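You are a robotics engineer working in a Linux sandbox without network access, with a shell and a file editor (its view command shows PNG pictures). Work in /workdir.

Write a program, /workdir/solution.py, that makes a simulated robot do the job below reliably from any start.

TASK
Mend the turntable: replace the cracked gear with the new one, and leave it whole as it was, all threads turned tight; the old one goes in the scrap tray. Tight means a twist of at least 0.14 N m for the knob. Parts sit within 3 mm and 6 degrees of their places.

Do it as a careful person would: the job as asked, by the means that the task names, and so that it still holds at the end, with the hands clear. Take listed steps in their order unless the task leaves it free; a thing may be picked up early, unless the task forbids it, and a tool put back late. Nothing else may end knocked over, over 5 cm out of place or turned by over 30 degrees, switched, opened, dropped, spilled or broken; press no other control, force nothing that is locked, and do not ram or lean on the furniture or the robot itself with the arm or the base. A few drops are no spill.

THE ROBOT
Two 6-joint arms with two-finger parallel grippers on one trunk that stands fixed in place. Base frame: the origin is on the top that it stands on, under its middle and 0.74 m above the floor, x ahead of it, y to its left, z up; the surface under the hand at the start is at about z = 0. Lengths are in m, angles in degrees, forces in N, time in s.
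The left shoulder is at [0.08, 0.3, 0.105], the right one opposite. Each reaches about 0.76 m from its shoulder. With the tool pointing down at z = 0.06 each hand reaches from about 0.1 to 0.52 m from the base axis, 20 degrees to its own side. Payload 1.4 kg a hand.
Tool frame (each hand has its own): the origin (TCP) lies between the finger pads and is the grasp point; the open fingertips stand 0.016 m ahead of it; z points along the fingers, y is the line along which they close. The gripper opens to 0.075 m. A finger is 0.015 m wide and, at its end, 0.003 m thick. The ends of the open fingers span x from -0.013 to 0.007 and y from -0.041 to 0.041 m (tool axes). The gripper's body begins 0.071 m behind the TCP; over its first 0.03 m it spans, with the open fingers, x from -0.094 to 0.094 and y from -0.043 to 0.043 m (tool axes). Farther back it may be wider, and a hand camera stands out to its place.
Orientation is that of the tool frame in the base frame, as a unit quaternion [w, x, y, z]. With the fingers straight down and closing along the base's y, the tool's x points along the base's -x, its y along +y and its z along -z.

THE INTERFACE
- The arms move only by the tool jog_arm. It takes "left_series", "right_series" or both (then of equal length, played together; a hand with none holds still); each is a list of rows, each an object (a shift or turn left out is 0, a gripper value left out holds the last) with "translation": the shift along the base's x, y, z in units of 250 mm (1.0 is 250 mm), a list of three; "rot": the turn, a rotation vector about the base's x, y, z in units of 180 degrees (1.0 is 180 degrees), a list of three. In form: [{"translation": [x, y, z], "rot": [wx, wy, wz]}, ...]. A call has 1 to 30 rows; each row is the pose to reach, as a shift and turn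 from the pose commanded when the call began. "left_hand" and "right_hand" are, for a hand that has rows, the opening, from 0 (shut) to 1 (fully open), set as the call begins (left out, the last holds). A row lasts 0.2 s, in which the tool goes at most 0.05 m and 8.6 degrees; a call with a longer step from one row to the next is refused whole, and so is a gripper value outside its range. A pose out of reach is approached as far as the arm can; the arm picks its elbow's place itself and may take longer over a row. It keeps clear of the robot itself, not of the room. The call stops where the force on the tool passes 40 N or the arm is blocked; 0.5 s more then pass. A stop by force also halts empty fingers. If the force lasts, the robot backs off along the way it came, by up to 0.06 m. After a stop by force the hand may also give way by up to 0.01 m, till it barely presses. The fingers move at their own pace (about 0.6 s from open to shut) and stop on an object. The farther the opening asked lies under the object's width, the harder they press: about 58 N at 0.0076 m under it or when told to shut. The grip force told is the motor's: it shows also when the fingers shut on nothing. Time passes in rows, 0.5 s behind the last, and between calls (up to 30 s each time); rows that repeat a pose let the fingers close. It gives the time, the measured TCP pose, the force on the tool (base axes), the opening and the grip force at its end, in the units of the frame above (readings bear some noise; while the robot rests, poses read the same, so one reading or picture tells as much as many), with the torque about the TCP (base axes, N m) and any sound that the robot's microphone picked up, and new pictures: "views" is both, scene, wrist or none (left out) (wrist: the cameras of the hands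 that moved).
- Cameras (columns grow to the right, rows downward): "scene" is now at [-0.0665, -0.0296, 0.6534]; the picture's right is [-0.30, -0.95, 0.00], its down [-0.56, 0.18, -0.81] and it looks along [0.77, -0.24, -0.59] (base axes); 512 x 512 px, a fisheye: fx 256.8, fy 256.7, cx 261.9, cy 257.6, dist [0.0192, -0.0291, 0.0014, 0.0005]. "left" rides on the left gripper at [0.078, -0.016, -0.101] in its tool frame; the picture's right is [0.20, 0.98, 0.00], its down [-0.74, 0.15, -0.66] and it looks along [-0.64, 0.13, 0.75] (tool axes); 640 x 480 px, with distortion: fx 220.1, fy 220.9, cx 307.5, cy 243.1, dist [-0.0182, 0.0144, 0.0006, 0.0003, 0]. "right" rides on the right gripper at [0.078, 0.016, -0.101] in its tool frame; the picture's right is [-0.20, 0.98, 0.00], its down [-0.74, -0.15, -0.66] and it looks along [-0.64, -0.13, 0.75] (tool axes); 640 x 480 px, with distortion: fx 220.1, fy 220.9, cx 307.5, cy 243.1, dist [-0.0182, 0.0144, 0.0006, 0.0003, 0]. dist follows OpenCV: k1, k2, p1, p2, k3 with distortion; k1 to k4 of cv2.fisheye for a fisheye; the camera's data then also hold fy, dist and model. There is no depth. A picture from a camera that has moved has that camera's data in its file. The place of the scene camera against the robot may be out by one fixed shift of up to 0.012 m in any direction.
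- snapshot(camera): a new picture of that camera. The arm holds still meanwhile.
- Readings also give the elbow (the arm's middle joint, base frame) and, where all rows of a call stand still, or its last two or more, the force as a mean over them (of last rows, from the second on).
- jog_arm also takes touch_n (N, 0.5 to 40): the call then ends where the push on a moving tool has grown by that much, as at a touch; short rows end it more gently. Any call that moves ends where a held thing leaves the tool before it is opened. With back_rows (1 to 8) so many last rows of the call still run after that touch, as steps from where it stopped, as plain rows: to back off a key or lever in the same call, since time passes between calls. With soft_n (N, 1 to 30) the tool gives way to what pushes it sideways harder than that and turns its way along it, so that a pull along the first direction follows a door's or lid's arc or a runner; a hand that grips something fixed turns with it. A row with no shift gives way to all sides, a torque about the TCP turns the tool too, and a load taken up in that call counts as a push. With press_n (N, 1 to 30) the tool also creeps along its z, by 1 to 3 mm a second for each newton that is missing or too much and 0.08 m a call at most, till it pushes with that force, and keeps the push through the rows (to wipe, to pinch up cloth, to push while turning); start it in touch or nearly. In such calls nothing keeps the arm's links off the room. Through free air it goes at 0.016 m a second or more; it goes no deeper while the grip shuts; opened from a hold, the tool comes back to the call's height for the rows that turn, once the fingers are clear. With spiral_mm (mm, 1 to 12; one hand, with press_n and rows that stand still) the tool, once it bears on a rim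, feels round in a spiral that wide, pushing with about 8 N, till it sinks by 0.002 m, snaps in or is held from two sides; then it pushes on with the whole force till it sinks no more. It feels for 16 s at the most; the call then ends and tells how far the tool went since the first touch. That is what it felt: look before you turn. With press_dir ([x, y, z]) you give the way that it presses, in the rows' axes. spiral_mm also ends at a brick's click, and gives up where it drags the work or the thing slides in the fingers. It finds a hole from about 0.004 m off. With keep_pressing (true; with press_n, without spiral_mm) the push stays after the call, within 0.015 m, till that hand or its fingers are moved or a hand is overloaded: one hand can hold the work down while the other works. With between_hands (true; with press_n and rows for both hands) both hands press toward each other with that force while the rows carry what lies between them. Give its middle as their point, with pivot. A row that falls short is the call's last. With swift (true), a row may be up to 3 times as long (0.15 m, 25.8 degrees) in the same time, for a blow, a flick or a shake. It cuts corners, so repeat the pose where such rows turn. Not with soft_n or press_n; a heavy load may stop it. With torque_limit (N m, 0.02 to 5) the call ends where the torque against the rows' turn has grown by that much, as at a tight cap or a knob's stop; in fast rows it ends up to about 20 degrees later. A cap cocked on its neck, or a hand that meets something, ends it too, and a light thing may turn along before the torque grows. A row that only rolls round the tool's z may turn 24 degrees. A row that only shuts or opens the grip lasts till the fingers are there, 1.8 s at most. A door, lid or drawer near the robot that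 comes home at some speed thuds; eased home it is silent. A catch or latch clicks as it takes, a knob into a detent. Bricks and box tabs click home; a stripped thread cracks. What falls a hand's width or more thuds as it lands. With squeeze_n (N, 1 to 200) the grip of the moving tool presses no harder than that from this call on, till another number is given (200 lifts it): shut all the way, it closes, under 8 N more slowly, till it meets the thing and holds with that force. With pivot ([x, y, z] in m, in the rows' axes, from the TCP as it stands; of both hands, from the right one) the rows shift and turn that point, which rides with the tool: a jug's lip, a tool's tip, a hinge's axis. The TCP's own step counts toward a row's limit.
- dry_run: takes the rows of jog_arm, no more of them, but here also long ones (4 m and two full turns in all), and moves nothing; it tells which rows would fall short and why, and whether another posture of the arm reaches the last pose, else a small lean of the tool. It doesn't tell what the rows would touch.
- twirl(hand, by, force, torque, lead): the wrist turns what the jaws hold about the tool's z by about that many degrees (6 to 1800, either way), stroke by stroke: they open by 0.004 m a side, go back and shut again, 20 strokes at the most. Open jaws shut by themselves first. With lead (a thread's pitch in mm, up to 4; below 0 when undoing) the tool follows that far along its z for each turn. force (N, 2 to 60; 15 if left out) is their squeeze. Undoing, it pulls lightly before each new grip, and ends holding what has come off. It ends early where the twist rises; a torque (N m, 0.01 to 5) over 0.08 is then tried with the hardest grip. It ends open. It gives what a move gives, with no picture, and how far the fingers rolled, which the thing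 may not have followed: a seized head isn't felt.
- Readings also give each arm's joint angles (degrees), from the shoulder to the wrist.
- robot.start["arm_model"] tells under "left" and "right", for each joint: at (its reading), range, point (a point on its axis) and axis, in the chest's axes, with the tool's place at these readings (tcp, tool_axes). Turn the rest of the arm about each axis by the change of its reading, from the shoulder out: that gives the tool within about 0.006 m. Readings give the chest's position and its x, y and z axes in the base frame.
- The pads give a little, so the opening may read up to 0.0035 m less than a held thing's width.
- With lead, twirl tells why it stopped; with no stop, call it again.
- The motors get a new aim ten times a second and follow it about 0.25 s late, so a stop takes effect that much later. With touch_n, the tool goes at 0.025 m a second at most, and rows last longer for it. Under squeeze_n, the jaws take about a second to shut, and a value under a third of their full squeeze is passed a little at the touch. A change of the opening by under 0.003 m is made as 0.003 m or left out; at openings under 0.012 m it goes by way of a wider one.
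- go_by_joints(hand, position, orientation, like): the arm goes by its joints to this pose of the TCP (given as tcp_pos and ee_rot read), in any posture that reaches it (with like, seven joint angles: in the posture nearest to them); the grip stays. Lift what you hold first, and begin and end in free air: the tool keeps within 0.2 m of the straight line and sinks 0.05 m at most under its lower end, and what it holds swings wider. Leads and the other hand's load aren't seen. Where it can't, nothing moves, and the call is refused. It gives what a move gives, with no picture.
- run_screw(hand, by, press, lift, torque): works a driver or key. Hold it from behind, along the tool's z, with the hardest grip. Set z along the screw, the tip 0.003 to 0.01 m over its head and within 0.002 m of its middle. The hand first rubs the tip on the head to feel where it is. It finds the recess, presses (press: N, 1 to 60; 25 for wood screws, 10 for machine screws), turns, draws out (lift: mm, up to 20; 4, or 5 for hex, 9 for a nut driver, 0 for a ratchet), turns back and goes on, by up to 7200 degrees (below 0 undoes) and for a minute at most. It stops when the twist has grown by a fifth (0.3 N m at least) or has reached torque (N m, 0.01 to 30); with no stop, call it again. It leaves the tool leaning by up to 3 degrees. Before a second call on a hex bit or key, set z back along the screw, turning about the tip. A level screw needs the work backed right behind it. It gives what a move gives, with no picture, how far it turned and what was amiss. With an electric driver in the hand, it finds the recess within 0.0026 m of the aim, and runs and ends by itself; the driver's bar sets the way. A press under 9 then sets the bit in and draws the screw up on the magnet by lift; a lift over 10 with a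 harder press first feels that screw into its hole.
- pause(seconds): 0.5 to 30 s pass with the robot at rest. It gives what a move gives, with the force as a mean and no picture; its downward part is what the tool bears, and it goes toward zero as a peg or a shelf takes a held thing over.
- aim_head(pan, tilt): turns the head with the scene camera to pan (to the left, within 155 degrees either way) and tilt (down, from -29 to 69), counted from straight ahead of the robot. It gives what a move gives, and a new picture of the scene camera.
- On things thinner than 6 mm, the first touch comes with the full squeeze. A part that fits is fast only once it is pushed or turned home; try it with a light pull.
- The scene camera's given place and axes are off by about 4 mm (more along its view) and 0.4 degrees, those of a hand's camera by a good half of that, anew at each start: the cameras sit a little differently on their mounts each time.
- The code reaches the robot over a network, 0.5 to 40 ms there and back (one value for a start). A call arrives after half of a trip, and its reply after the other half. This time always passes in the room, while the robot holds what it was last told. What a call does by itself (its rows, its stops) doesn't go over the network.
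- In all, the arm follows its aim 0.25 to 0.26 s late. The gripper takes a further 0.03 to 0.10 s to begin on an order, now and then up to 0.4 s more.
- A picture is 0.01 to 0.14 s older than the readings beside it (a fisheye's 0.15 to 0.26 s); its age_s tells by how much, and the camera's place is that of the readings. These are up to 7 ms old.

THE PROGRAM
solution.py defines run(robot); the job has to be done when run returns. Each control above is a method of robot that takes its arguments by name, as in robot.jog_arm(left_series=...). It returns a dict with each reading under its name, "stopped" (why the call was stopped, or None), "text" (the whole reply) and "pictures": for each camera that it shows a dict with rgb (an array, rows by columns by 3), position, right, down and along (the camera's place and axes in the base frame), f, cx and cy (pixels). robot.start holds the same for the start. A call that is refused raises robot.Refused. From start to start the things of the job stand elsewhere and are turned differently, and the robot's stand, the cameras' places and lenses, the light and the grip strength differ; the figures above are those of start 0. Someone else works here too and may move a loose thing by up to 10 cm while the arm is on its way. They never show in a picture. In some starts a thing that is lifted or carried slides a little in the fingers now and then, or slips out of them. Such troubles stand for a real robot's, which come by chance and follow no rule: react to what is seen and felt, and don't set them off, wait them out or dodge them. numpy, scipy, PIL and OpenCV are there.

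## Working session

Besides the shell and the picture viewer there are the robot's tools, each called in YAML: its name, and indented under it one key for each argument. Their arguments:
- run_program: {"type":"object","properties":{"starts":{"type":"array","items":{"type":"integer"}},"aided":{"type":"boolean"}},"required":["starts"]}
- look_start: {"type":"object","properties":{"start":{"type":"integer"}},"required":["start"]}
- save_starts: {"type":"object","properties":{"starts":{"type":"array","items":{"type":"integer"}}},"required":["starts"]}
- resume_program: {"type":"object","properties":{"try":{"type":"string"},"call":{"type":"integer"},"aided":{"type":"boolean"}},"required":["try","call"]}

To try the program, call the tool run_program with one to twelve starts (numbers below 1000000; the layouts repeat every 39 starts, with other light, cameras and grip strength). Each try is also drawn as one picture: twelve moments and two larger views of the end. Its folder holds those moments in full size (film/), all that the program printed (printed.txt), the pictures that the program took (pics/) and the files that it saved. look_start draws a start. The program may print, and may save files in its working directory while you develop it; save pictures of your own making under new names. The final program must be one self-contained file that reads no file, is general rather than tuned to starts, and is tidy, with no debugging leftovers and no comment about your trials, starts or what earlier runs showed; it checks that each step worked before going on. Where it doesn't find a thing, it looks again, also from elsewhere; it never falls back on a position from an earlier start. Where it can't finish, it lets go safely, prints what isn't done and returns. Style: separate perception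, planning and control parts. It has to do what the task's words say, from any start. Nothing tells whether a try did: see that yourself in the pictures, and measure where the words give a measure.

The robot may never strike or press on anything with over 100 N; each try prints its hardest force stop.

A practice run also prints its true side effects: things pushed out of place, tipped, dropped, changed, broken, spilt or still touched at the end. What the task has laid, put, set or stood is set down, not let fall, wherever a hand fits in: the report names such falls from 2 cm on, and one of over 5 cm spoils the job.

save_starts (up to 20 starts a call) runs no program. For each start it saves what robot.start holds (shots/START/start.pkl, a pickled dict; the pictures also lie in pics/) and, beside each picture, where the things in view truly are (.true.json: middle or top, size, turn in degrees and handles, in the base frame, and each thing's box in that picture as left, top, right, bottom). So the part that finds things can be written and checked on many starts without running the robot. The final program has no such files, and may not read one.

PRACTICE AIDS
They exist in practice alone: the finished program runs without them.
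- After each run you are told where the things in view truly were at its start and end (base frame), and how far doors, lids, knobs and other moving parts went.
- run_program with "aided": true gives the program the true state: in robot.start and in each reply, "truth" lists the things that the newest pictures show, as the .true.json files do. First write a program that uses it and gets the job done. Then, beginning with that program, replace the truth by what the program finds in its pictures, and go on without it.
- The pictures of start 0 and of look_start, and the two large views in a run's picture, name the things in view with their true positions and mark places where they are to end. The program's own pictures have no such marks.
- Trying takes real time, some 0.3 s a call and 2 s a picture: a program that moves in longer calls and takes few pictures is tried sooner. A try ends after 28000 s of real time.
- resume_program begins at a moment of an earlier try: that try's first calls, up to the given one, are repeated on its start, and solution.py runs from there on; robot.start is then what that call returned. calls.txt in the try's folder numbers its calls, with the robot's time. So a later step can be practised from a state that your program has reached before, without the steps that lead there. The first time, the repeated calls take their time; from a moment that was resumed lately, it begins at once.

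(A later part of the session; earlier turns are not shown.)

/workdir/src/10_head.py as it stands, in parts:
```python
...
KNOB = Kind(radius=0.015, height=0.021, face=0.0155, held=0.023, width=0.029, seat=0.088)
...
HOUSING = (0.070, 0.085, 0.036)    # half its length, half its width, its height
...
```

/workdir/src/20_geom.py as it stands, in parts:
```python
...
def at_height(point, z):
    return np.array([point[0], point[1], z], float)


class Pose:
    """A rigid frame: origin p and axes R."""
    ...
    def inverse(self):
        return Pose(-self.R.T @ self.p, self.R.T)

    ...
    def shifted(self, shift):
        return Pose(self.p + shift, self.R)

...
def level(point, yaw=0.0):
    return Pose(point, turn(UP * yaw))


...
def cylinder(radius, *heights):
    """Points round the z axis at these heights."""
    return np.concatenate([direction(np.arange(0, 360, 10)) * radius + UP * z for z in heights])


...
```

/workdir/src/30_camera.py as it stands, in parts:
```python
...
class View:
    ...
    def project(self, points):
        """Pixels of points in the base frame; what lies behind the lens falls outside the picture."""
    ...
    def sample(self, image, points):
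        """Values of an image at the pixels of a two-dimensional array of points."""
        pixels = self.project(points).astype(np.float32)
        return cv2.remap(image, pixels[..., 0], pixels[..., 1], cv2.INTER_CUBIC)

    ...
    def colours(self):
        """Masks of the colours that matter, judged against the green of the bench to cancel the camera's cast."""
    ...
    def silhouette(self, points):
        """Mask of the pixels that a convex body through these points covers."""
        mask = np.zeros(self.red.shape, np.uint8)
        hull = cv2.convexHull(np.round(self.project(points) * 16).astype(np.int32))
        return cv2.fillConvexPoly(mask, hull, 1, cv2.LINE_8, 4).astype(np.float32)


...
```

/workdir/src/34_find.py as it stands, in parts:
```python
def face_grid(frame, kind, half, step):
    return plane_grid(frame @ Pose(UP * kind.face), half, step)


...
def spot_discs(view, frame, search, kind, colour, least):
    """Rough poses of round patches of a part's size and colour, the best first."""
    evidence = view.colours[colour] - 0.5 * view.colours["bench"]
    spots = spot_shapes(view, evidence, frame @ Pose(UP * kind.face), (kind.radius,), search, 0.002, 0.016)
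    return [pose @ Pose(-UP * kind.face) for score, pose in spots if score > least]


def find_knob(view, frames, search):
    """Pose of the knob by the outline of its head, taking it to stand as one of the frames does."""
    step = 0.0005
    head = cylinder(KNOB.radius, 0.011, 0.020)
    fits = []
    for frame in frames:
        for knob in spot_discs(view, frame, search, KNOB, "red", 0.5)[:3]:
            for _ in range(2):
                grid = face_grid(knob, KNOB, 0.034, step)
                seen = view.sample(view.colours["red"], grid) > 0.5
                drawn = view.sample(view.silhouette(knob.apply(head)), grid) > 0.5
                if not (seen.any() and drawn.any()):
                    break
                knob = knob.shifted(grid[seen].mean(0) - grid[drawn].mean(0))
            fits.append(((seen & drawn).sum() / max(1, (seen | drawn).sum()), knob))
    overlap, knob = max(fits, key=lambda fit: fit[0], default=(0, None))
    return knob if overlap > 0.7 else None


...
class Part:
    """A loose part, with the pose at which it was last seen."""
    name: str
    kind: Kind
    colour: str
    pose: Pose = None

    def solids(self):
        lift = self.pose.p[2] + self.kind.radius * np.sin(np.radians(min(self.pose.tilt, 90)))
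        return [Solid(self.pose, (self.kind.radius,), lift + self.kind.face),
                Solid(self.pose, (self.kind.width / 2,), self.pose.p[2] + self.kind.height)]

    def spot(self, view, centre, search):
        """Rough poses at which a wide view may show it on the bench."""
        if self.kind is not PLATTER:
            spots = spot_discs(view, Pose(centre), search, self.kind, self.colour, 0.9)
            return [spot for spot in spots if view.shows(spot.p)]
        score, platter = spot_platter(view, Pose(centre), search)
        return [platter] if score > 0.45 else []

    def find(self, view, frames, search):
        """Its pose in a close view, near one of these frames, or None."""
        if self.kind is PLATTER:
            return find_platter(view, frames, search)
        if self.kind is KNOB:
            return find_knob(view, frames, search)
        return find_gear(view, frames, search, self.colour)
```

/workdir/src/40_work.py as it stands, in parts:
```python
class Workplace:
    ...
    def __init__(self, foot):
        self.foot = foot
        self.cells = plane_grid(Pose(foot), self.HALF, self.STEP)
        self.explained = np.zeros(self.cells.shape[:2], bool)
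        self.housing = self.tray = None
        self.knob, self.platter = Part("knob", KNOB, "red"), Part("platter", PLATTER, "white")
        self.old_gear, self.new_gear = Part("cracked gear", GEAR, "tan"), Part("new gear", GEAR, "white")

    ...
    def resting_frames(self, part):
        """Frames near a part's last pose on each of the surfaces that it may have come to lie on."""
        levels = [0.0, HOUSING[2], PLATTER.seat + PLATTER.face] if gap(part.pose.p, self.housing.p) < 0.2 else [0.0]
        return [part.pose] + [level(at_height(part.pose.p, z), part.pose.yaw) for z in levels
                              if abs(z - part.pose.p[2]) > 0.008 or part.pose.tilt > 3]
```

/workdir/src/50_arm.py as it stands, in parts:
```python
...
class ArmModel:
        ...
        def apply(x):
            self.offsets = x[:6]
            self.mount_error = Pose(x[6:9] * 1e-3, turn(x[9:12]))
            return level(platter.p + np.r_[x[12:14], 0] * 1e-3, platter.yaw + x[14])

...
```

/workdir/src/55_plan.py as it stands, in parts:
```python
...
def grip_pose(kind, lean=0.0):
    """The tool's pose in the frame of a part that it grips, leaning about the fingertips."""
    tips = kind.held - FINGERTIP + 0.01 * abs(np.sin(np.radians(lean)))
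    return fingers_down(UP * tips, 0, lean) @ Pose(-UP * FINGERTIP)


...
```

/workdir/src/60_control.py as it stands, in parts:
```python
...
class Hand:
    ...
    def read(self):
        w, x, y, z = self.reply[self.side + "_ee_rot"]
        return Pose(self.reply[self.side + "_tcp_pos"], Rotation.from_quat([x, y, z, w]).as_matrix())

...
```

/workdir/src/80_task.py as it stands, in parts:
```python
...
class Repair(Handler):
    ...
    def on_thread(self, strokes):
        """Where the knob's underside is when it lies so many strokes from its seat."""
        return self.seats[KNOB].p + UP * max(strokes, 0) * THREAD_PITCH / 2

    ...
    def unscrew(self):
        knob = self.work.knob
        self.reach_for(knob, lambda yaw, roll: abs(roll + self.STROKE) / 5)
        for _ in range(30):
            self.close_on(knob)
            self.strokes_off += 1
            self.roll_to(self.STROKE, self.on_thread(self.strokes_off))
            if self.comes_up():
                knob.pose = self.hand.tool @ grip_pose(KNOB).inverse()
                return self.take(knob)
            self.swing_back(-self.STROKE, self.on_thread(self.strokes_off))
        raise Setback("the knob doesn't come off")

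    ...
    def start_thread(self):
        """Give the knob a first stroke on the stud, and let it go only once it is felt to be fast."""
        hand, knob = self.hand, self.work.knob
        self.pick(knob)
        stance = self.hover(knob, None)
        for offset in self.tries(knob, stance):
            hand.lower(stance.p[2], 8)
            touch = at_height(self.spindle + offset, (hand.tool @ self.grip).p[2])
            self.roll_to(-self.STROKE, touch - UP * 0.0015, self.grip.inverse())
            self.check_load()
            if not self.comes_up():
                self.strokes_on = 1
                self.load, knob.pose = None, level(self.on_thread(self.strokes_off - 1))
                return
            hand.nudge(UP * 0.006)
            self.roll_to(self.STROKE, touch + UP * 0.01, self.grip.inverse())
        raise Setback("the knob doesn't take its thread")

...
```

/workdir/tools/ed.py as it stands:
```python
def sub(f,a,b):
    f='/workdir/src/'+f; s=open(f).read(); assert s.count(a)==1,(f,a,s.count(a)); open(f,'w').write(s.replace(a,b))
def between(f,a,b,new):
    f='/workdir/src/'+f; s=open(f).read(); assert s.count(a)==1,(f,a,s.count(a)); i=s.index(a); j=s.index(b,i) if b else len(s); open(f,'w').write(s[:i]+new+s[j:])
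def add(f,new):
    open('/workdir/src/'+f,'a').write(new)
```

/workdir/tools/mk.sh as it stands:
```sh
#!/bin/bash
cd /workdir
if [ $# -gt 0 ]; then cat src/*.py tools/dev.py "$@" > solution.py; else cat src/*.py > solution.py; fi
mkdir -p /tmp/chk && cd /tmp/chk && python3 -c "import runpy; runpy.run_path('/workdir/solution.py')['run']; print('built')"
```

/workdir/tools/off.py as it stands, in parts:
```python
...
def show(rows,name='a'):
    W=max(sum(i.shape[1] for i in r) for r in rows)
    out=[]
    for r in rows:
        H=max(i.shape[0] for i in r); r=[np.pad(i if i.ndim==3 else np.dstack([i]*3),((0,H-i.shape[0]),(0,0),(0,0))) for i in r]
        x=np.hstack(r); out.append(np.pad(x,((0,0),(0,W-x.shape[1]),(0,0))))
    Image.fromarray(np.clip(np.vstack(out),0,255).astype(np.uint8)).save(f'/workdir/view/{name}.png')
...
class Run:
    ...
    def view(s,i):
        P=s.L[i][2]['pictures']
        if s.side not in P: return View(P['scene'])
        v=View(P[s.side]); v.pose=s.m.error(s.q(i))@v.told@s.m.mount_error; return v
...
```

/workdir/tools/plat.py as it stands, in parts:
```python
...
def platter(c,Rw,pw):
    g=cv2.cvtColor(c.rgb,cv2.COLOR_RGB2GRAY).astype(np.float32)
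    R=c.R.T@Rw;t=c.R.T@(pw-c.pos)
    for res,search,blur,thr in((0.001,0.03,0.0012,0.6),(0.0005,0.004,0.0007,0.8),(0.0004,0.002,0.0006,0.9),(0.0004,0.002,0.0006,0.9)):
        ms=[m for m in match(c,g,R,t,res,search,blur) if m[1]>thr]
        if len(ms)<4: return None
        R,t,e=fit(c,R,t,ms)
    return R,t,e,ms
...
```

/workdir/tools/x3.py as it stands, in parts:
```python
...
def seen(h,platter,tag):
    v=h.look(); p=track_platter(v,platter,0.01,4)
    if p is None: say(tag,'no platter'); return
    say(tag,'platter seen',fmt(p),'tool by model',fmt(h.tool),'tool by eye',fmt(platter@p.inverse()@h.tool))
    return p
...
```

run_program:
  starts: [0,1,2,3]
  aided: true

```text
start 0: the program ran to its end; ended at 387 s after 274 calls; force stops 0; side effects: none; picture: runs/020_start0/film.png
truly, at the start (base frame, m): new gear middle [0.26, -0.348, 0.01], turned -39.0 degrees; marker platter middle [0.277, -0.1, 0.077], turned -90.0 degrees; knob middle [0.277, -0.1, 0.098], turned -90.0 degrees; scrap tray top [0.406, -0.295, 0.004], turned -112.0 degrees; scrap tray middle [0.406, -0.295, 0.014], turned -112.0 degrees; rubber pad middle [0.367, -0.535, 0.012], turned -75.0 degrees; leaflet middle [0.517, 0.008, 0.133], turned -95.0 degrees; toothed rack middle [0.282, -0.576, 0.017], turned -85.0 degrees; pinion middle [0.217, -0.54, 0.009], turned 0.0 degrees; gripper finger middle [0.377, -0.615, 0.043], turned -100.0 degrees; servo middle [0.215, -0.62, 0.025], turned -78.0 degrees
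truly, at the end (base frame, m): marker platter middle [0.277, -0.1, 0.077], turned -90.0 degrees; knob middle [0.277, -0.1, 0.098], turned 39.0 degrees; cracked gear middle [0.411, -0.296, 0.014], turned -131.0 degrees; scrap tray top [0.406, -0.295, 0.004], turned -112.0 degrees; leaflet middle [0.517, 0.008, 0.133], turned -95.0 degrees; scrap tray middle [0.406, -0.295, 0.014], turned -112.0 degrees
The turntable is mended.

start 1: the program ran to its end; ended at 434 s after 303 calls; force stops 0; side effects: none; picture: runs/020_start1/film.png
truly, at the start (base frame, m): new gear middle [0.146, -0.233, 0.01], turned -109.0 degrees; marker platter middle [0.277, -0.1, 0.077], turned -90.0 degrees; knob middle [0.277, -0.1, 0.098], turned -90.0 degrees; scrap tray top [0.368, -0.288, 0.004], turned -109.0 degrees; scrap tray middle [0.368, -0.288, 0.014], turned -109.0 degrees; leaflet middle [0.566, -0.125, 0.133], turned -95.0 degrees; rubber pad middle [0.367, -0.535, 0.012], turned -75.0 degrees; toothed rack middle [0.282, -0.576, 0.017], turned -85.0 degrees; pinion middle [0.217, -0.54, 0.009], turned 0.0 degrees; gripper finger middle [0.377, -0.615, 0.043], turned -100.0 degrees; servo middle [0.215, -0.62, 0.025], turned -78.0 degrees
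truly, at the end (base frame, m): marker platter middle [0.277, -0.1, 0.077], turned -91.0 degrees; knob middle [0.277, -0.1, 0.098], turned -150.0 degrees; cracked gear middle [0.373, -0.292, 0.014], turned -129.0 degrees; scrap tray top [0.368, -0.288, 0.004], turned -109.0 degrees; scrap tray middle [0.368, -0.288, 0.014], turned -109.0 degrees; leaflet middle [0.566, -0.125, 0.133], turned -95.0 degrees
The turntable is mended.

start 2: the program ran to its end; ended at 88 s after 86 calls; force stops 0; side effects: none; picture: runs/020_start2/film.png
truly, at the start (base frame, m): new gear middle [0.225, -0.348, 0.01], turned 72.0 degrees; marker platter middle [0.267, -0.158, 0.077], turned -45.0 degrees; knob middle [0.267, -0.158, 0.098], turned -45.0 degrees; scrap tray top [0.422, -0.306, 0.004], turned -62.0 degrees; scrap tray middle [0.422, -0.306, 0.014], turned -62.0 degrees; leaflet middle [0.485, -0.057, 0.133], turned -47.0 degrees; pinion middle [0.535, -0.511, 0.009], turned 45.0 degrees; rubber pad middle [0.638, -0.402, 0.012], turned -30.0 degrees; toothed rack middle [0.606, -0.491, 0.017], turned -40.0 degrees; servo middle [0.591, -0.569, 0.025], turned -33.0 degrees; gripper finger middle [0.701, -0.451, 0.043], turned -55.0 degrees
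truly, at the end (base frame, m): new gear middle [0.225, -0.348, 0.01], turned 72.0 degrees; marker platter middle [0.267, -0.157, 0.077], turned -48.0 degrees; knob middle [0.267, -0.158, 0.098], turned -45.0 degrees; scrap tray top [0.422, -0.306, 0.004], turned -62.0 degrees; scrap tray middle [0.422, -0.306, 0.014], turned -62.0 degrees; leaflet middle [0.485, -0.057, 0.133], turned -47.0 degrees; rubber pad middle [0.638, -0.402, 0.012], turned -30.0 degrees; servo middle [0.591, -0.569, 0.025], turned -33.0 degrees
Trouble at 'unscrew the knob': the fingers missed the knob.
Trouble at 'unscrew the knob': the fingers missed the knob.
Trouble at 'unscrew the knob': the fingers missed the knob.
Trouble at 'unscrew the knob': the fingers missed the knob.
Trouble at 'unscrew the knob': the fingers missed the knob.
Trouble at 'unscrew the knob': the fingers missed the knob.
Not done: unscrew the knob, put the knob aside, put the platter aside, grip the cracked gear, put the cracked gear in the scrap tray, fit the new gear, fit the platter, start the knob on its thread, turn the knob tight, check the turntable.

start 3: the program ran to its end; ended at 406 s after 288 calls; force stops 0; side effects: none; picture: runs/020_start3/film.png
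truly, at the start (base frame, m): new gear middle [0.258, -0.307, 0.01], turned -74.0 degrees; marker platter middle [0.277, -0.1, 0.077], turned -90.0 degrees; knob middle [0.277, -0.1, 0.098], turned -90.0 degrees; scrap tray top [0.371, -0.312, 0.004], turned -87.0 degrees; scrap tray middle [0.371, -0.312, 0.014], turned -87.0 degrees; leaflet middle [0.567, -0.188, 0.133], turned -83.0 degrees; rubber pad middle [0.367, -0.535, 0.012], turned -75.0 degrees; toothed rack middle [0.282, -0.576, 0.017], turned -85.0 degrees; pinion middle [0.217, -0.54, 0.009], turned 0.0 degrees; gripper finger middle [0.377, -0.615, 0.043], turned -100.0 degrees; servo middle [0.215, -0.62, 0.025], turned -78.0 degrees
truly, at the end (base frame, m): marker platter middle [0.277, -0.1, 0.077], turned -90.0 degrees; knob middle [0.277, -0.1, 0.098], turned 40.0 degrees; cracked gear middle [0.374, -0.312, 0.014], turned -150.0 degrees; scrap tray top [0.371, -0.312, 0.004], turned -87.0 degrees; scrap tray middle [0.371, -0.312, 0.014], turned -87.0 degrees; leaflet middle [0.567, -0.188, 0.133], turned -83.0 degrees
The turntable is mended.
```

```bash
cd /workdir; head -60 runs/020_start2/dev.txt | cut -c1-220
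```

```text
>> STEP survey the bench 0 0s
  #1 aim_head 1.9s pan=-40.719 tilt=60 [399.4 -296.7 130.8 | -0.5 -0.5 0.5] F [-0.1, 0.6, 0.0] Mz -0.01 w 75.0 0.1
  #3 3.6s series=5 [314.7 -296.2 154.7 | 0.0 0.0 0.5] F [5.0, -0.1, 2.4] Mz -0.06 w 75.0 0.0
  #4 5.6s series=7 [265.5 -154.7 150.4 | 35.0 0.2 0.4] F [-4.4, -1.6, -3.3] Mz 0.0 w 75.0 0.1
  #5 6.6s series=2 [266.6 -154.1 150.5 | 35.0 0.2 0.4] F [-4.5, -2.9, -3.1] Mz -0.01 w 75.0 0.0
  #7 9.5s series=11 [271.1 -158.5 148.9 | 104.1 0.1 0.5] F [4.6, 3.7, 2.3] Mz -0.05 w 75.0 0.0
  #8 10.5s series=2 [271.1 -158.8 148.4 | 104.3 0.1 0.5] F [3.4, 3.6, 1.9] Mz -0.04 w 75.0 0.0
  #10 13.4s series=11 [282.4 -148.4 196.8 | 36.9 -14.0 -0.1] F [-0.3, 1.6, -2.5] Mz 0.04 w 75.0 0.0
  #11 14.4s series=2 [282.7 -148.5 197.1 | 36.7 -14.0 -0.0] F [-0.5, 0.0, -2.6] Mz 0.05 w 75.0 0.2
  #13 17.4s series=11 [269.6 -159.8 149.3 | -33.7 -0.5 -0.8] F [4.1, 3.3, 2.3] Mz 0.02 w 75.0 0.0
  #14 18.3s series=2 [269.6 -159.8 149.1 | -34.2 -0.5 -0.8] F [5.3, 2.3, 2.2] Mz 0.09 w 75.0 0.0
  #16 21.3s series=11 [268.5 -160.6 138.7 | 34.8 0.4 -0.6] F [0.3, -0.7, 1.9] Mz -0.09 w 75.0 0.0
  #17 22.3s series=2 [268.6 -160.7 138.6 | 35.0 0.4 -0.6] F [0.3, -0.5, 2.1] Mz -0.09 w 75.0 0.0
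> knob [268.0 -158.9 88.0 | 0.0 0.0 0.0] platt [268.0 -158.9 66.0 | 44.7 0.0 0.0] crack None new g [226.1 -348.1 0.0 | 0.0 0.0 0.0] tray [432.1 -321.1 0.0 | 30.0 0.0 0.0] housing [268.0 -158.9 0.0 | 42.0 0.0 0.0]
>> STEP unscrew the knob 19 22s
>> CHECKPOINT 19 1
  #20 23.9s series=1 hand=0.6 [268.5 -160.7 138.3 | 35.0 0.5 -0.6] F [-2.2, -1.4, 0.0] Mz -0.03 w 45.0 0.0
  #21 dry_run every row is in reach
  #22 27.6s series=14 [269.3 -160.3 147.9 | -54.3 -0.3 -0.6] F [-0.7, 1.4, -2.1] Mz 0.07 w 45.0 0.1
> measure knob True [270.6 -167.0 71.5 | 0.0 0.0 0.0] ([0.267, -0.158, 0.098], -45.0, 0)
  #24 dry_run every row is in reach
  #25 29.5s series=4 [269.1 -168.4 133.5 | -71.4 -0.4 -0.8] F [4.5, 1.2, 2.0] Mz 0.04 w 45.0 0.1
> measure knob True [267.9 -166.4 71.5 | 0.0 0.0 0.0] ([0.267, -0.158, 0.098], -45.0, 0)
  #27 30.7s series=3 [267.0 -168.5 108.7 | -71.7 -0.4 -0.9] F [2.8, 1.0, 1.5] Mz 0.06 w 45.0 0.0
> measure knob True [268.3 -167.6 71.5 | 0.0 0.0 0.0] ([0.267, -0.158, 0.098], -45.0, 0)
  #29 32.6s series=6 [269.3 -167.4 94.4 | -72.3 -0.0 0.3] F [0.7, 0.0, 2.6] Mz 0.03 w 45.0 0.0
  #30 34.0s series=1 hand=0.0 [269.9 -167.7 94.2 | -72.5 -0.1 0.4] F [1.5, -0.3, 2.3] Mz 0.06 w 36.0 52.8
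>> SETBACK 30 the fingers missed the knob
  #31 35.0s series=1 hand=0.693 [269.0 -166.8 94.1 | -72.5 0.1 0.3] F [1.2, 0.7, 1.0] Mz 0.04 w 52.0 0.0
  #32 36.2s series=3 [270.5 -165.9 120.8 | -72.5 0.1 0.8] F [1.1, -0.6, -3.0] Mz 0.05 w 52.0 0.0
>> STEP unscrew the knob 32 36s
>> CHECKPOINT 32 1
  #33 37.1s series=1 hand=0.6 [269.8 -166.0 121.4 | -72.6 0.1 0.5] F [-0.2, -2.5, -3.5] Mz 0.04 w 45.2 0.2
  #34 dry_run every row is in reach
  #35 39.0s series=4 [269.9 -165.9 132.8 | -58.2 0.1 -0.1] F [-4.2, -2.2, -2.6] Mz -0.04 w 45.2 0.1
> measure knob True [269.5 -165.4 71.5 | 0.0 0.0 0.0] ([0.267, -0.158, 0.098], -45.0, 0)
  #37 40.2s series=3 [269.2 -165.1 109.8 | -57.6 0.1 -0.5] F [0.4, -0.8, 1.8] Mz -0.02 w 45.2 0.1
> measure knob True [270.6 -166.7 71.5 | 0.0 0.0 0.0] ([0.267, -0.158, 0.098], -45.0, 0)
  #39 42.0s series=6 [270.3 -165.0 93.5 | -56.5 0.7 -0.1] F [-0.9, -0.7, 2.0] Mz 0.01 w 45.2 0.2
  #40 43.8s series=6 [270.1 -166.9 92.7 | -56.4 0.2 -0.4] F [2.9, 0.1, 1.2] Mz 0.03 w 45.2 0.0
  #41 45.3s series=1 hand=0.0 [272.7 -165.7 92.5 | -56.6 0.1 0.4] F [0.5, 0.4, 2.2] Mz -0.03 w 37.6 52.5
>> SETBACK 41 the fingers missed the knob
  #42 46.2s series=1 hand=0.715 [272.7 -165.8 92.5 | -56.7 0.2 0.3] F [0.0, -0.7, 2.3] Mz 0.02 w 53.6 0.0
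  #43 47.4s series=3 [274.8 -164.5 120.6 | -56.7 -0.0 0.7] F [-0.8, 0.3, -2.6] Mz 0.03 w 53.6 0.0
>> STEP unscrew the knob 43 47s
>> CHECKPOINT 43 1
  #44 48.4s series=1 hand=0.6 [275.1 -165.0 121.4 | -56.8 0.1 0.4] F [-3.4, -1.1, -2.1] Mz 0.02 w 44.6 0.1
  #45 dry_run every row is in reach
  #46 50.1s series=4 [272.0 -166.0 131.8 | -71.4 -0.1 -0.3] F [-0.9, -1.0, -2.5] Mz 0.02 w 44.6 0.0
> measure knob True [267.7 -167.3 71.5 | 0.0 0.0 0.0] ([0.267, -0.158, 0.098], -45.0, 0)
  #48 51.4s series=3 [265.6 -167.9 108.7 | -72.0 -0.1 -0.7] F [4.8, 0.3, 1.7] Mz 0.07 w 44.6 0.1
> measure knob True [268.8 -167.7 71.5 | 0.0 0.0 0.0] ([0.267, -0.158, 0.098], -45.0, 0)
  #50 53.2s series=6 [270.1 -167.7 94.3 | -72.4 -0.0 -0.3] F [-0.5, -0.1, 1.7] Mz 0.0 w 44.6 0.0
  #51 54.7s series=1 hand=0.0 [270.4 -167.7 94.2 | -72.4 -0.1 -0.2] F [1.8, 1.4, 3.8] Mz -0.04 w 36.8 52.9
>> SETBACK 51 the fingers missed the knob
  #52 56.0s series=1 hand=0.704 [270.1 -167.3 94.4 | -72.4 0.0 -0.2] F [0.2, 0.2, 0.5] Mz -0.01 w 52.8 0.1
  #53 57.2s series=3 [272.0 -166.0 120.2 | -72.2 -0.1 0.1] F [0.9, -0.6, -2.1] Mz 0.02 w 52.8 0.0
>> STEP unscrew the knob 53 57s
>> CHECKPOINT 53 1
  #54 58.0s series=1 hand=0.6 [271.8 -166.2 121.0 | -72.2 -0.1 0.3] F [2.3, 0.5, -0.8] Mz 0.03 w 44.8 0.1
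```

```bash
cd /workdir; cat > /tmp/a.py <<'E'
exec(open('/workdir/tools/off.py').read())
def fits(view,frames,search):
    step=0.0005; head=cylinder(KNOB.radius,0.011,0.020); out=[]
    for frame in frames:
        for knob in spot_discs(view,frame,search,KNOB,"red",0.5)[:1]:
            for _ in range(2):
                grid=face_grid(knob,KNOB,0.034,step); seen=view.sample(view.colours["red"],grid)>0.5; drawn=view.sample(view.silhouette(knob.apply(head)),grid)>0.5
                knob=knob.shifted(grid[seen].mean(0)-grid[drawn].mean(0))
            out.append('%s %.2f %.2f'%(np.round(knob.p*1e3,1),(seen&drawn).sum()/(seen|drawn).sum(),seen.sum()/drawn.sum()))
    return out
rows=[]
for run in ('020_start2','020_start0','020_start1','020_start3'):
    R=Run(run); row=[]
    for i in R.snaps[4:7]:
        v=R.view(i); print(run,i,fits(v,[Pose(at_height(R.platter.p,z)) for z in (0.088,0.0715)],0.03))
        c=v.project(at_height(R.platter.p,0.1)).astype(int); sl=np.s_[c[1]-50:c[1]+50,c[0]-50:c[0]+50]
        m=v.colours['red']; sil=v.silhouette(Pose(at_height(R.platter.p,0.088)).apply(cylinder(KNOB.radius,0.011,0.020)))
        row+=[cv2.resize(x,None,fx=2,fy=2,interpolation=0) for x in (v.rgb[sl],np.dstack([m,sil,sil*0])[sl]*255)]
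    rows.append(row)
show(rows)
E
python3 /tmp/a.py
```

```text
020_start2 18 ['[ 266.4 -157.8   88. ] 0.92 0.93', '[ 275.9 -153.6   71.5] 0.86 1.16']
020_start2 23 ['[ 267.1 -158.3   88. ] 0.90 0.90', '[ 270.6 -167.    71.5] 0.90 1.10']
020_start2 26 ['[ 267.1 -157.1   88. ] 0.89 0.89', '[ 267.9 -166.4   71.5] 0.90 1.12']
020_start0 18 ['[281.1 -99.7  88. ] 0.94 0.96', '[290.1 -95.   71.5] 0.84 1.19']
020_start0 23 ['[ 281.6 -100.4   88. ] 0.92 0.93', '[ 286.1 -108.6   71.5] 0.87 1.15']
020_start0 25 ['[281.6 -99.1  88. ] 0.93 0.94', '[ 287.1 -108.9   71.5] 0.83 1.20']
020_start1 18 ['[ 290.3 -104.    88. ] 0.94 0.95', '[298.9 -98.7  71.5] 0.84 1.19']
020_start1 23 ['[ 290.7 -105.1   88. ] 0.92 0.92', '[ 295.4 -113.2   71.5] 0.88 1.14']
020_start1 25 ['[ 291.7 -103.6   88. ] 0.93 0.93', '[ 297.3 -113.    71.5] 0.84 1.19']
020_start3 18 ['[ 272.9 -100.8   88. ] 0.93 0.94', '[280.9 -95.5  71.5] 0.85 1.18']
020_start3 23 ['[ 274.1 -101.7   88. ] 0.92 0.92', '[ 279.2 -109.5   71.5] 0.88 1.14']
020_start3 25 ['[ 274.3 -101.6   88. ] 0.93 0.94', '[ 280.2 -110.6   71.5] 0.84 1.19']
```

View /workdir/view/a.png

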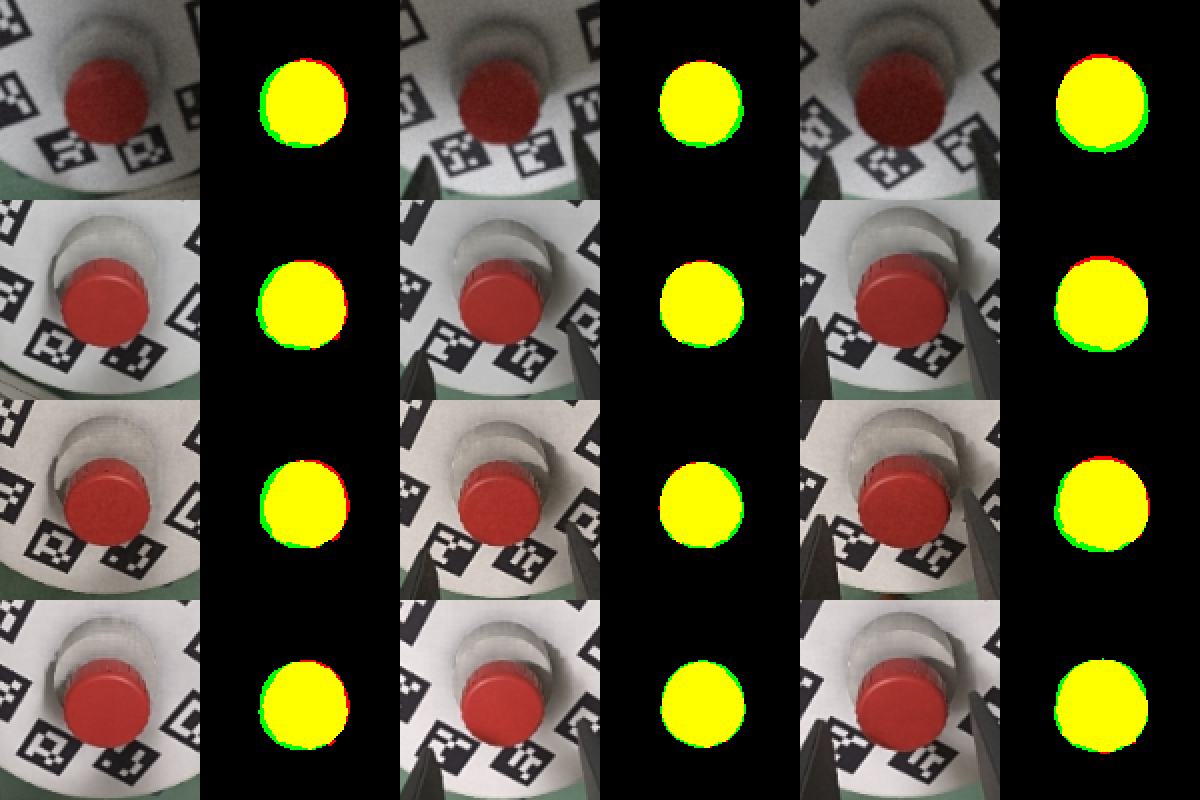

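```bash
cd /workdir; python3 - <<'E'
exec(open('/workdir/tools/ed.py').read())
sub('34_find.py',"head = cylinder(KNOB.radius, 0.011, 0.020)","head = cylinder(KNOB.width / 2, 0.0115, 0.020)")
sub('34_find.py',"    pose: Pose = None\n","    pose: Pose = None\n    fast: bool = False    # whether it is on its thread\n")
sub('40_work.py','Part("knob", KNOB, "red")','Part("knob", KNOB, "red", fast=True)')
sub('40_work.py','''        levels = [0.0, HOUSING''','''        if part.fast:
            return [part.pose]
        levels = [0.0, HOUSING''')
sub('80_task.py',"knob.pose = self.hand.tool @ grip_pose(KNOB).inverse()","knob.fast, knob.pose = False, self.hand.tool @ grip_pose(KNOB).inverse()")
sub('80_task.py',"self.load, knob.pose = None, level(self.on_thread(self.strokes_off - 1))","self.load, knob.fast, knob.pose = None, True, level(self.on_thread(self.strokes_off - 1))")
E
tools/mk.sh tools/x6.py; for s in 0 1 3; do grep -E "^> grip|STEP" runs/020_start$s/dev.txt | cut -c1-170 | sed 's/>> STEP/--/' | tr '\n' '~' | sed 's/~--/ --/g' | tr '~' '\n'; echo; done; grep -B3 -A6 'torque grew' runs/020_start1/dev.txt | cut -c1-170
```

```text
built
-- survey the bench 0 0s -- unscrew the knob 19 23s -- put the knob aside 101 145s
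> grip knob True [-0.0 -0.3 23.0 | -0.0 0.0 0.0] at [286.8 -97.9 129.4 | 129.4 0.2 0.6] ([0.28, -0.096, 0.138], 49.0, 1)
> grip knob True [0.2 0.1 23.0 | -0.0 0.0 0.0] at [154.1 41.0 45.6 | 74.4 -0.3 0.4] ([0.149, 0.04, 0.052], -6.0, 1) -- put the platter aside 113 157s
> grip platter True [0.2 0.7 26.2 | 43.0 0.0 -0.2] at [284.0 -99.7 102.8 | -0.9 -0.1 0.2] ([0.279, -0.098, 0.113], -90.0, 0)
> grip platter True [-0.5 0.8 26.1 | 42.9 0.0 -0.2] at [118.6 -110.8 45.0 | 30.6 0.5 0.0] ([0.115, -0.114, 0.054], -59.0, 1) -- grip the cracked gear 134 179s -- put the cracked gear in the scrap tray 142 187s
> grip cracked gear True [1.3 1.1 27.4 | 35.6 0.6 0.3] at [280.9 -96.9 104.2 | 6.6 0.5 -0.5] ([0.278, -0.097, 0.113], -89.0, 0) -- fit the new gear 158 202s
> grip new gear True [0.8 -0.0 28.5 | -60.3 2.9 0.5] at [281.8 -98.6 113.0 | 102.0 2.2 0.3] ([0.277, -0.097, 0.123], 63.0, 0) -- fit the platter 179 235s
> grip platter True [2.3 0.8 23.9 | 28.3 0.1 -0.6] at [282.8 -98.5 114.4 | -1.1 -0.7 0.3] ([0.278, -0.097, 0.125], -90.0, 1) -- start the knob on its thread 196 256s
> grip knob True [-0.4 -0.2 23.0 | 0.9 0.0 -0.2] at [282.4 -99.7 113.0 | 130.2 -0.0 0.3] ([0.276, -0.098, 0.122], 50.0, 1) -- turn the knob tight 215 282s -- check the turntable 271 386s

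-- survey the bench 0 0s -- unscrew the knob 19 23s -- put the knob aside 102 145s
> grip knob True [3.4 -0.3 23.0 | 0.0 0.0 -0.0] at [299.0 -105.4 128.5 | 127.3 -0.9 0.6] ([0.283, -0.098, 0.138], 28.0, 1)
> grip knob True [2.7 -0.7 23.0 | 0.0 0.0 -0.0] at [137.7 -124.7 45.1 | 66.2 0.2 1.0] ([0.124, -0.122, 0.054], -33.0, 1) -- put the platter aside 114 156s
> grip platter True [0.2 -0.6 26.1 | 40.7 0.1 0.0] at [294.5 -101.7 103.5 | -0.5 0.1 0.9] ([0.281, -0.097, 0.113], -90.0, 1)
> grip platter True [1.0 -0.9 26.2 | 40.7 0.1 0.0] at [153.7 61.4 43.9 | 34.8 0.1 1.0] ([0.138, 0.064, 0.049], -55.0, 0) -- grip the cracked gear 137 180s -- put the cracked gear in the scrap tray 148 194s
> grip cracked gear True [0.4 -1.1 30.7 | 33.9 0.4 0.3] at [292.0 -102.3 97.8 | 6.4 0.8 0.0] ([0.279, -0.098, 0.107], -90.0, 0) -- fit the new gear 160 206s
> grip new gear True [2.8 -1.1 31.2 | -13.0 1.5 1.3] at [292.6 -107.8 108.0 | 58.5 1.0 -0.8] ([0.28, -0.103, 0.118], -51.0, 0) -- fit the platter 187 235s
> grip platter True [0.4 -0.9 26.2 | 41.4 -0.5 -0.8] at [295.6 -103.1 109.4 | -0.5 -0.5 0.1] ([0.282, -0.097, 0.119], -90.0, 1) -- start the knob on its thread 217 287s
> grip knob True [1.5 -0.3 21.8 | -0.0 0.2 -0.0] at [292.4 -104.2 114.9 | 128.5 0.2 0.1] ([0.276, -0.097, 0.124], 29.0, 0) -- turn the knob tight 241 320s -- check the turntable 300 433s

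-- survey the bench 0 0s -- unscrew the knob 19 23s -- put the knob aside 104 146s
> grip knob True [0.7 -1.1 23.0 | 0.0 0.0 0.0] at [279.7 -99.6 128.9 | 130.3 -0.7 0.9] ([0.282, -0.096, 0.139], 37.0, 2)
> grip knob True [0.4 -0.5 23.0 | 0.0 0.0 0.0] at [121.2 -100.5 45.8 | 58.1 0.2 0.8] ([0.125, -0.099, 0.055], -35.0, 1) -- put the platter aside 116 157s
> grip platter True [0.5 0.3 25.5 | 43.9 0.1 -0.1] at [275.7 -100.1 103.6 | -0.7 -0.1 0.3] ([0.28, -0.098, 0.113], -90.0, 0)
> grip platter True [0.3 -0.5 25.6 | 43.9 0.1 -0.1] at [147.6 57.6 46.4 | 46.9 0.1 0.1] ([0.149, 0.058, 0.055], -42.0, 0) -- grip the cracked gear 136 177s -- put the cracked gear in the scrap tray 146 189s
> grip cracked gear True [-0.0 0.1 28.0 | 36.8 0.5 0.6] at [276.1 -100.0 104.2 | 6.0 0.5 -0.6] ([0.28, -0.097, 0.113], -90.0, 0) -- fit the new gear 161 204s
> grip new gear True [0.2 0.0 27.4 | -1.1 0.5 0.7] at [275.5 -102.8 113.3 | 39.1 0.2 -0.5] ([0.28, -0.101, 0.123], -29.0, 1) -- fit the platter 181 231s
> grip platter True [-0.9 0.2 25.3 | 43.9 0.1 -0.2] at [277.8 -101.0 112.8 | -0.1 -0.3 0.1] ([0.282, -0.099, 0.122], -89.0, 0) -- start the knob on its thread 204 267s
> grip knob True [0.1 -1.1 23.4 | -0.0 0.6 -0.1] at [275.5 -98.7 113.0 | 131.3 -0.0 -0.3] ([0.277, -0.096, 0.123], 38.0, 1) -- turn the knob tight 230 304s -- check the turntable 285 405s

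  #290 419.6s series=1 hand=0.6 [278.5 -106.7 106.9 | -46.9 2.3 -3.3] F [3.5, 2.2, 1.3] Mz 0.03 w 45.2 0.0
  #291 422.1s series=10 swift=True [281.7 -111.6 105.7 | 131.1 -0.9 3.0] F [4.3, 3.7, 1.7] Mz -0.07 w 45.2 0.1
  #292 423.0s series=1 hand=0.0 [282.1 -111.4 105.6 | 131.8 -0.9 3.0] F [4.4, 3.3, 2.5] Mz -0.05 w 28.5 58.7
  #293 426.2s series=24 swift=False torque_limit=0.2 [280.0 -112.2 107.4 | 87.7 2.2 3.2] F [4.2, 5.1, 4.7] Mz -0.28 w 28.5 59.0 stopped in row 7: the torque grew by the a
  #294 427.2s series=2 [280.9 -112.9 107.4 | 87.4 2.2 3.4] F [-4.8, -3.5, 0.4] Mz -0.05 w 28.5 58.9
  #295 428.1s series=2 [281.1 -113.0 107.5 | 87.1 2.0 3.5] F [1.2, 3.5, 1.4] Mz 0.26 w 28.5 58.9
  #296 429.0s series=2 [281.0 -113.0 107.5 | 85.2 2.3 3.6] F [-7.3, -4.5, 0.3] Mz 0.35 w 28.5 59.0
  #297 429.9s series=2 [280.9 -113.0 107.6 | 83.3 2.2 3.6] F [-3.9, -0.1, 0.3] Mz 0.36 w 28.5 58.9
  #298 430.9s series=2 [281.0 -112.9 107.7 | 82.6 2.2 3.8] F [-1.3, 0.5, 0.3] Mz 0.6 w 28.5 59.0
  #299 431.8s series=1 hand=0.6 [280.0 -112.8 107.6 | 80.2 2.2 3.5] F [0.8, 2.3, 0.8] Mz 0.12 w 45.2 0.0
```

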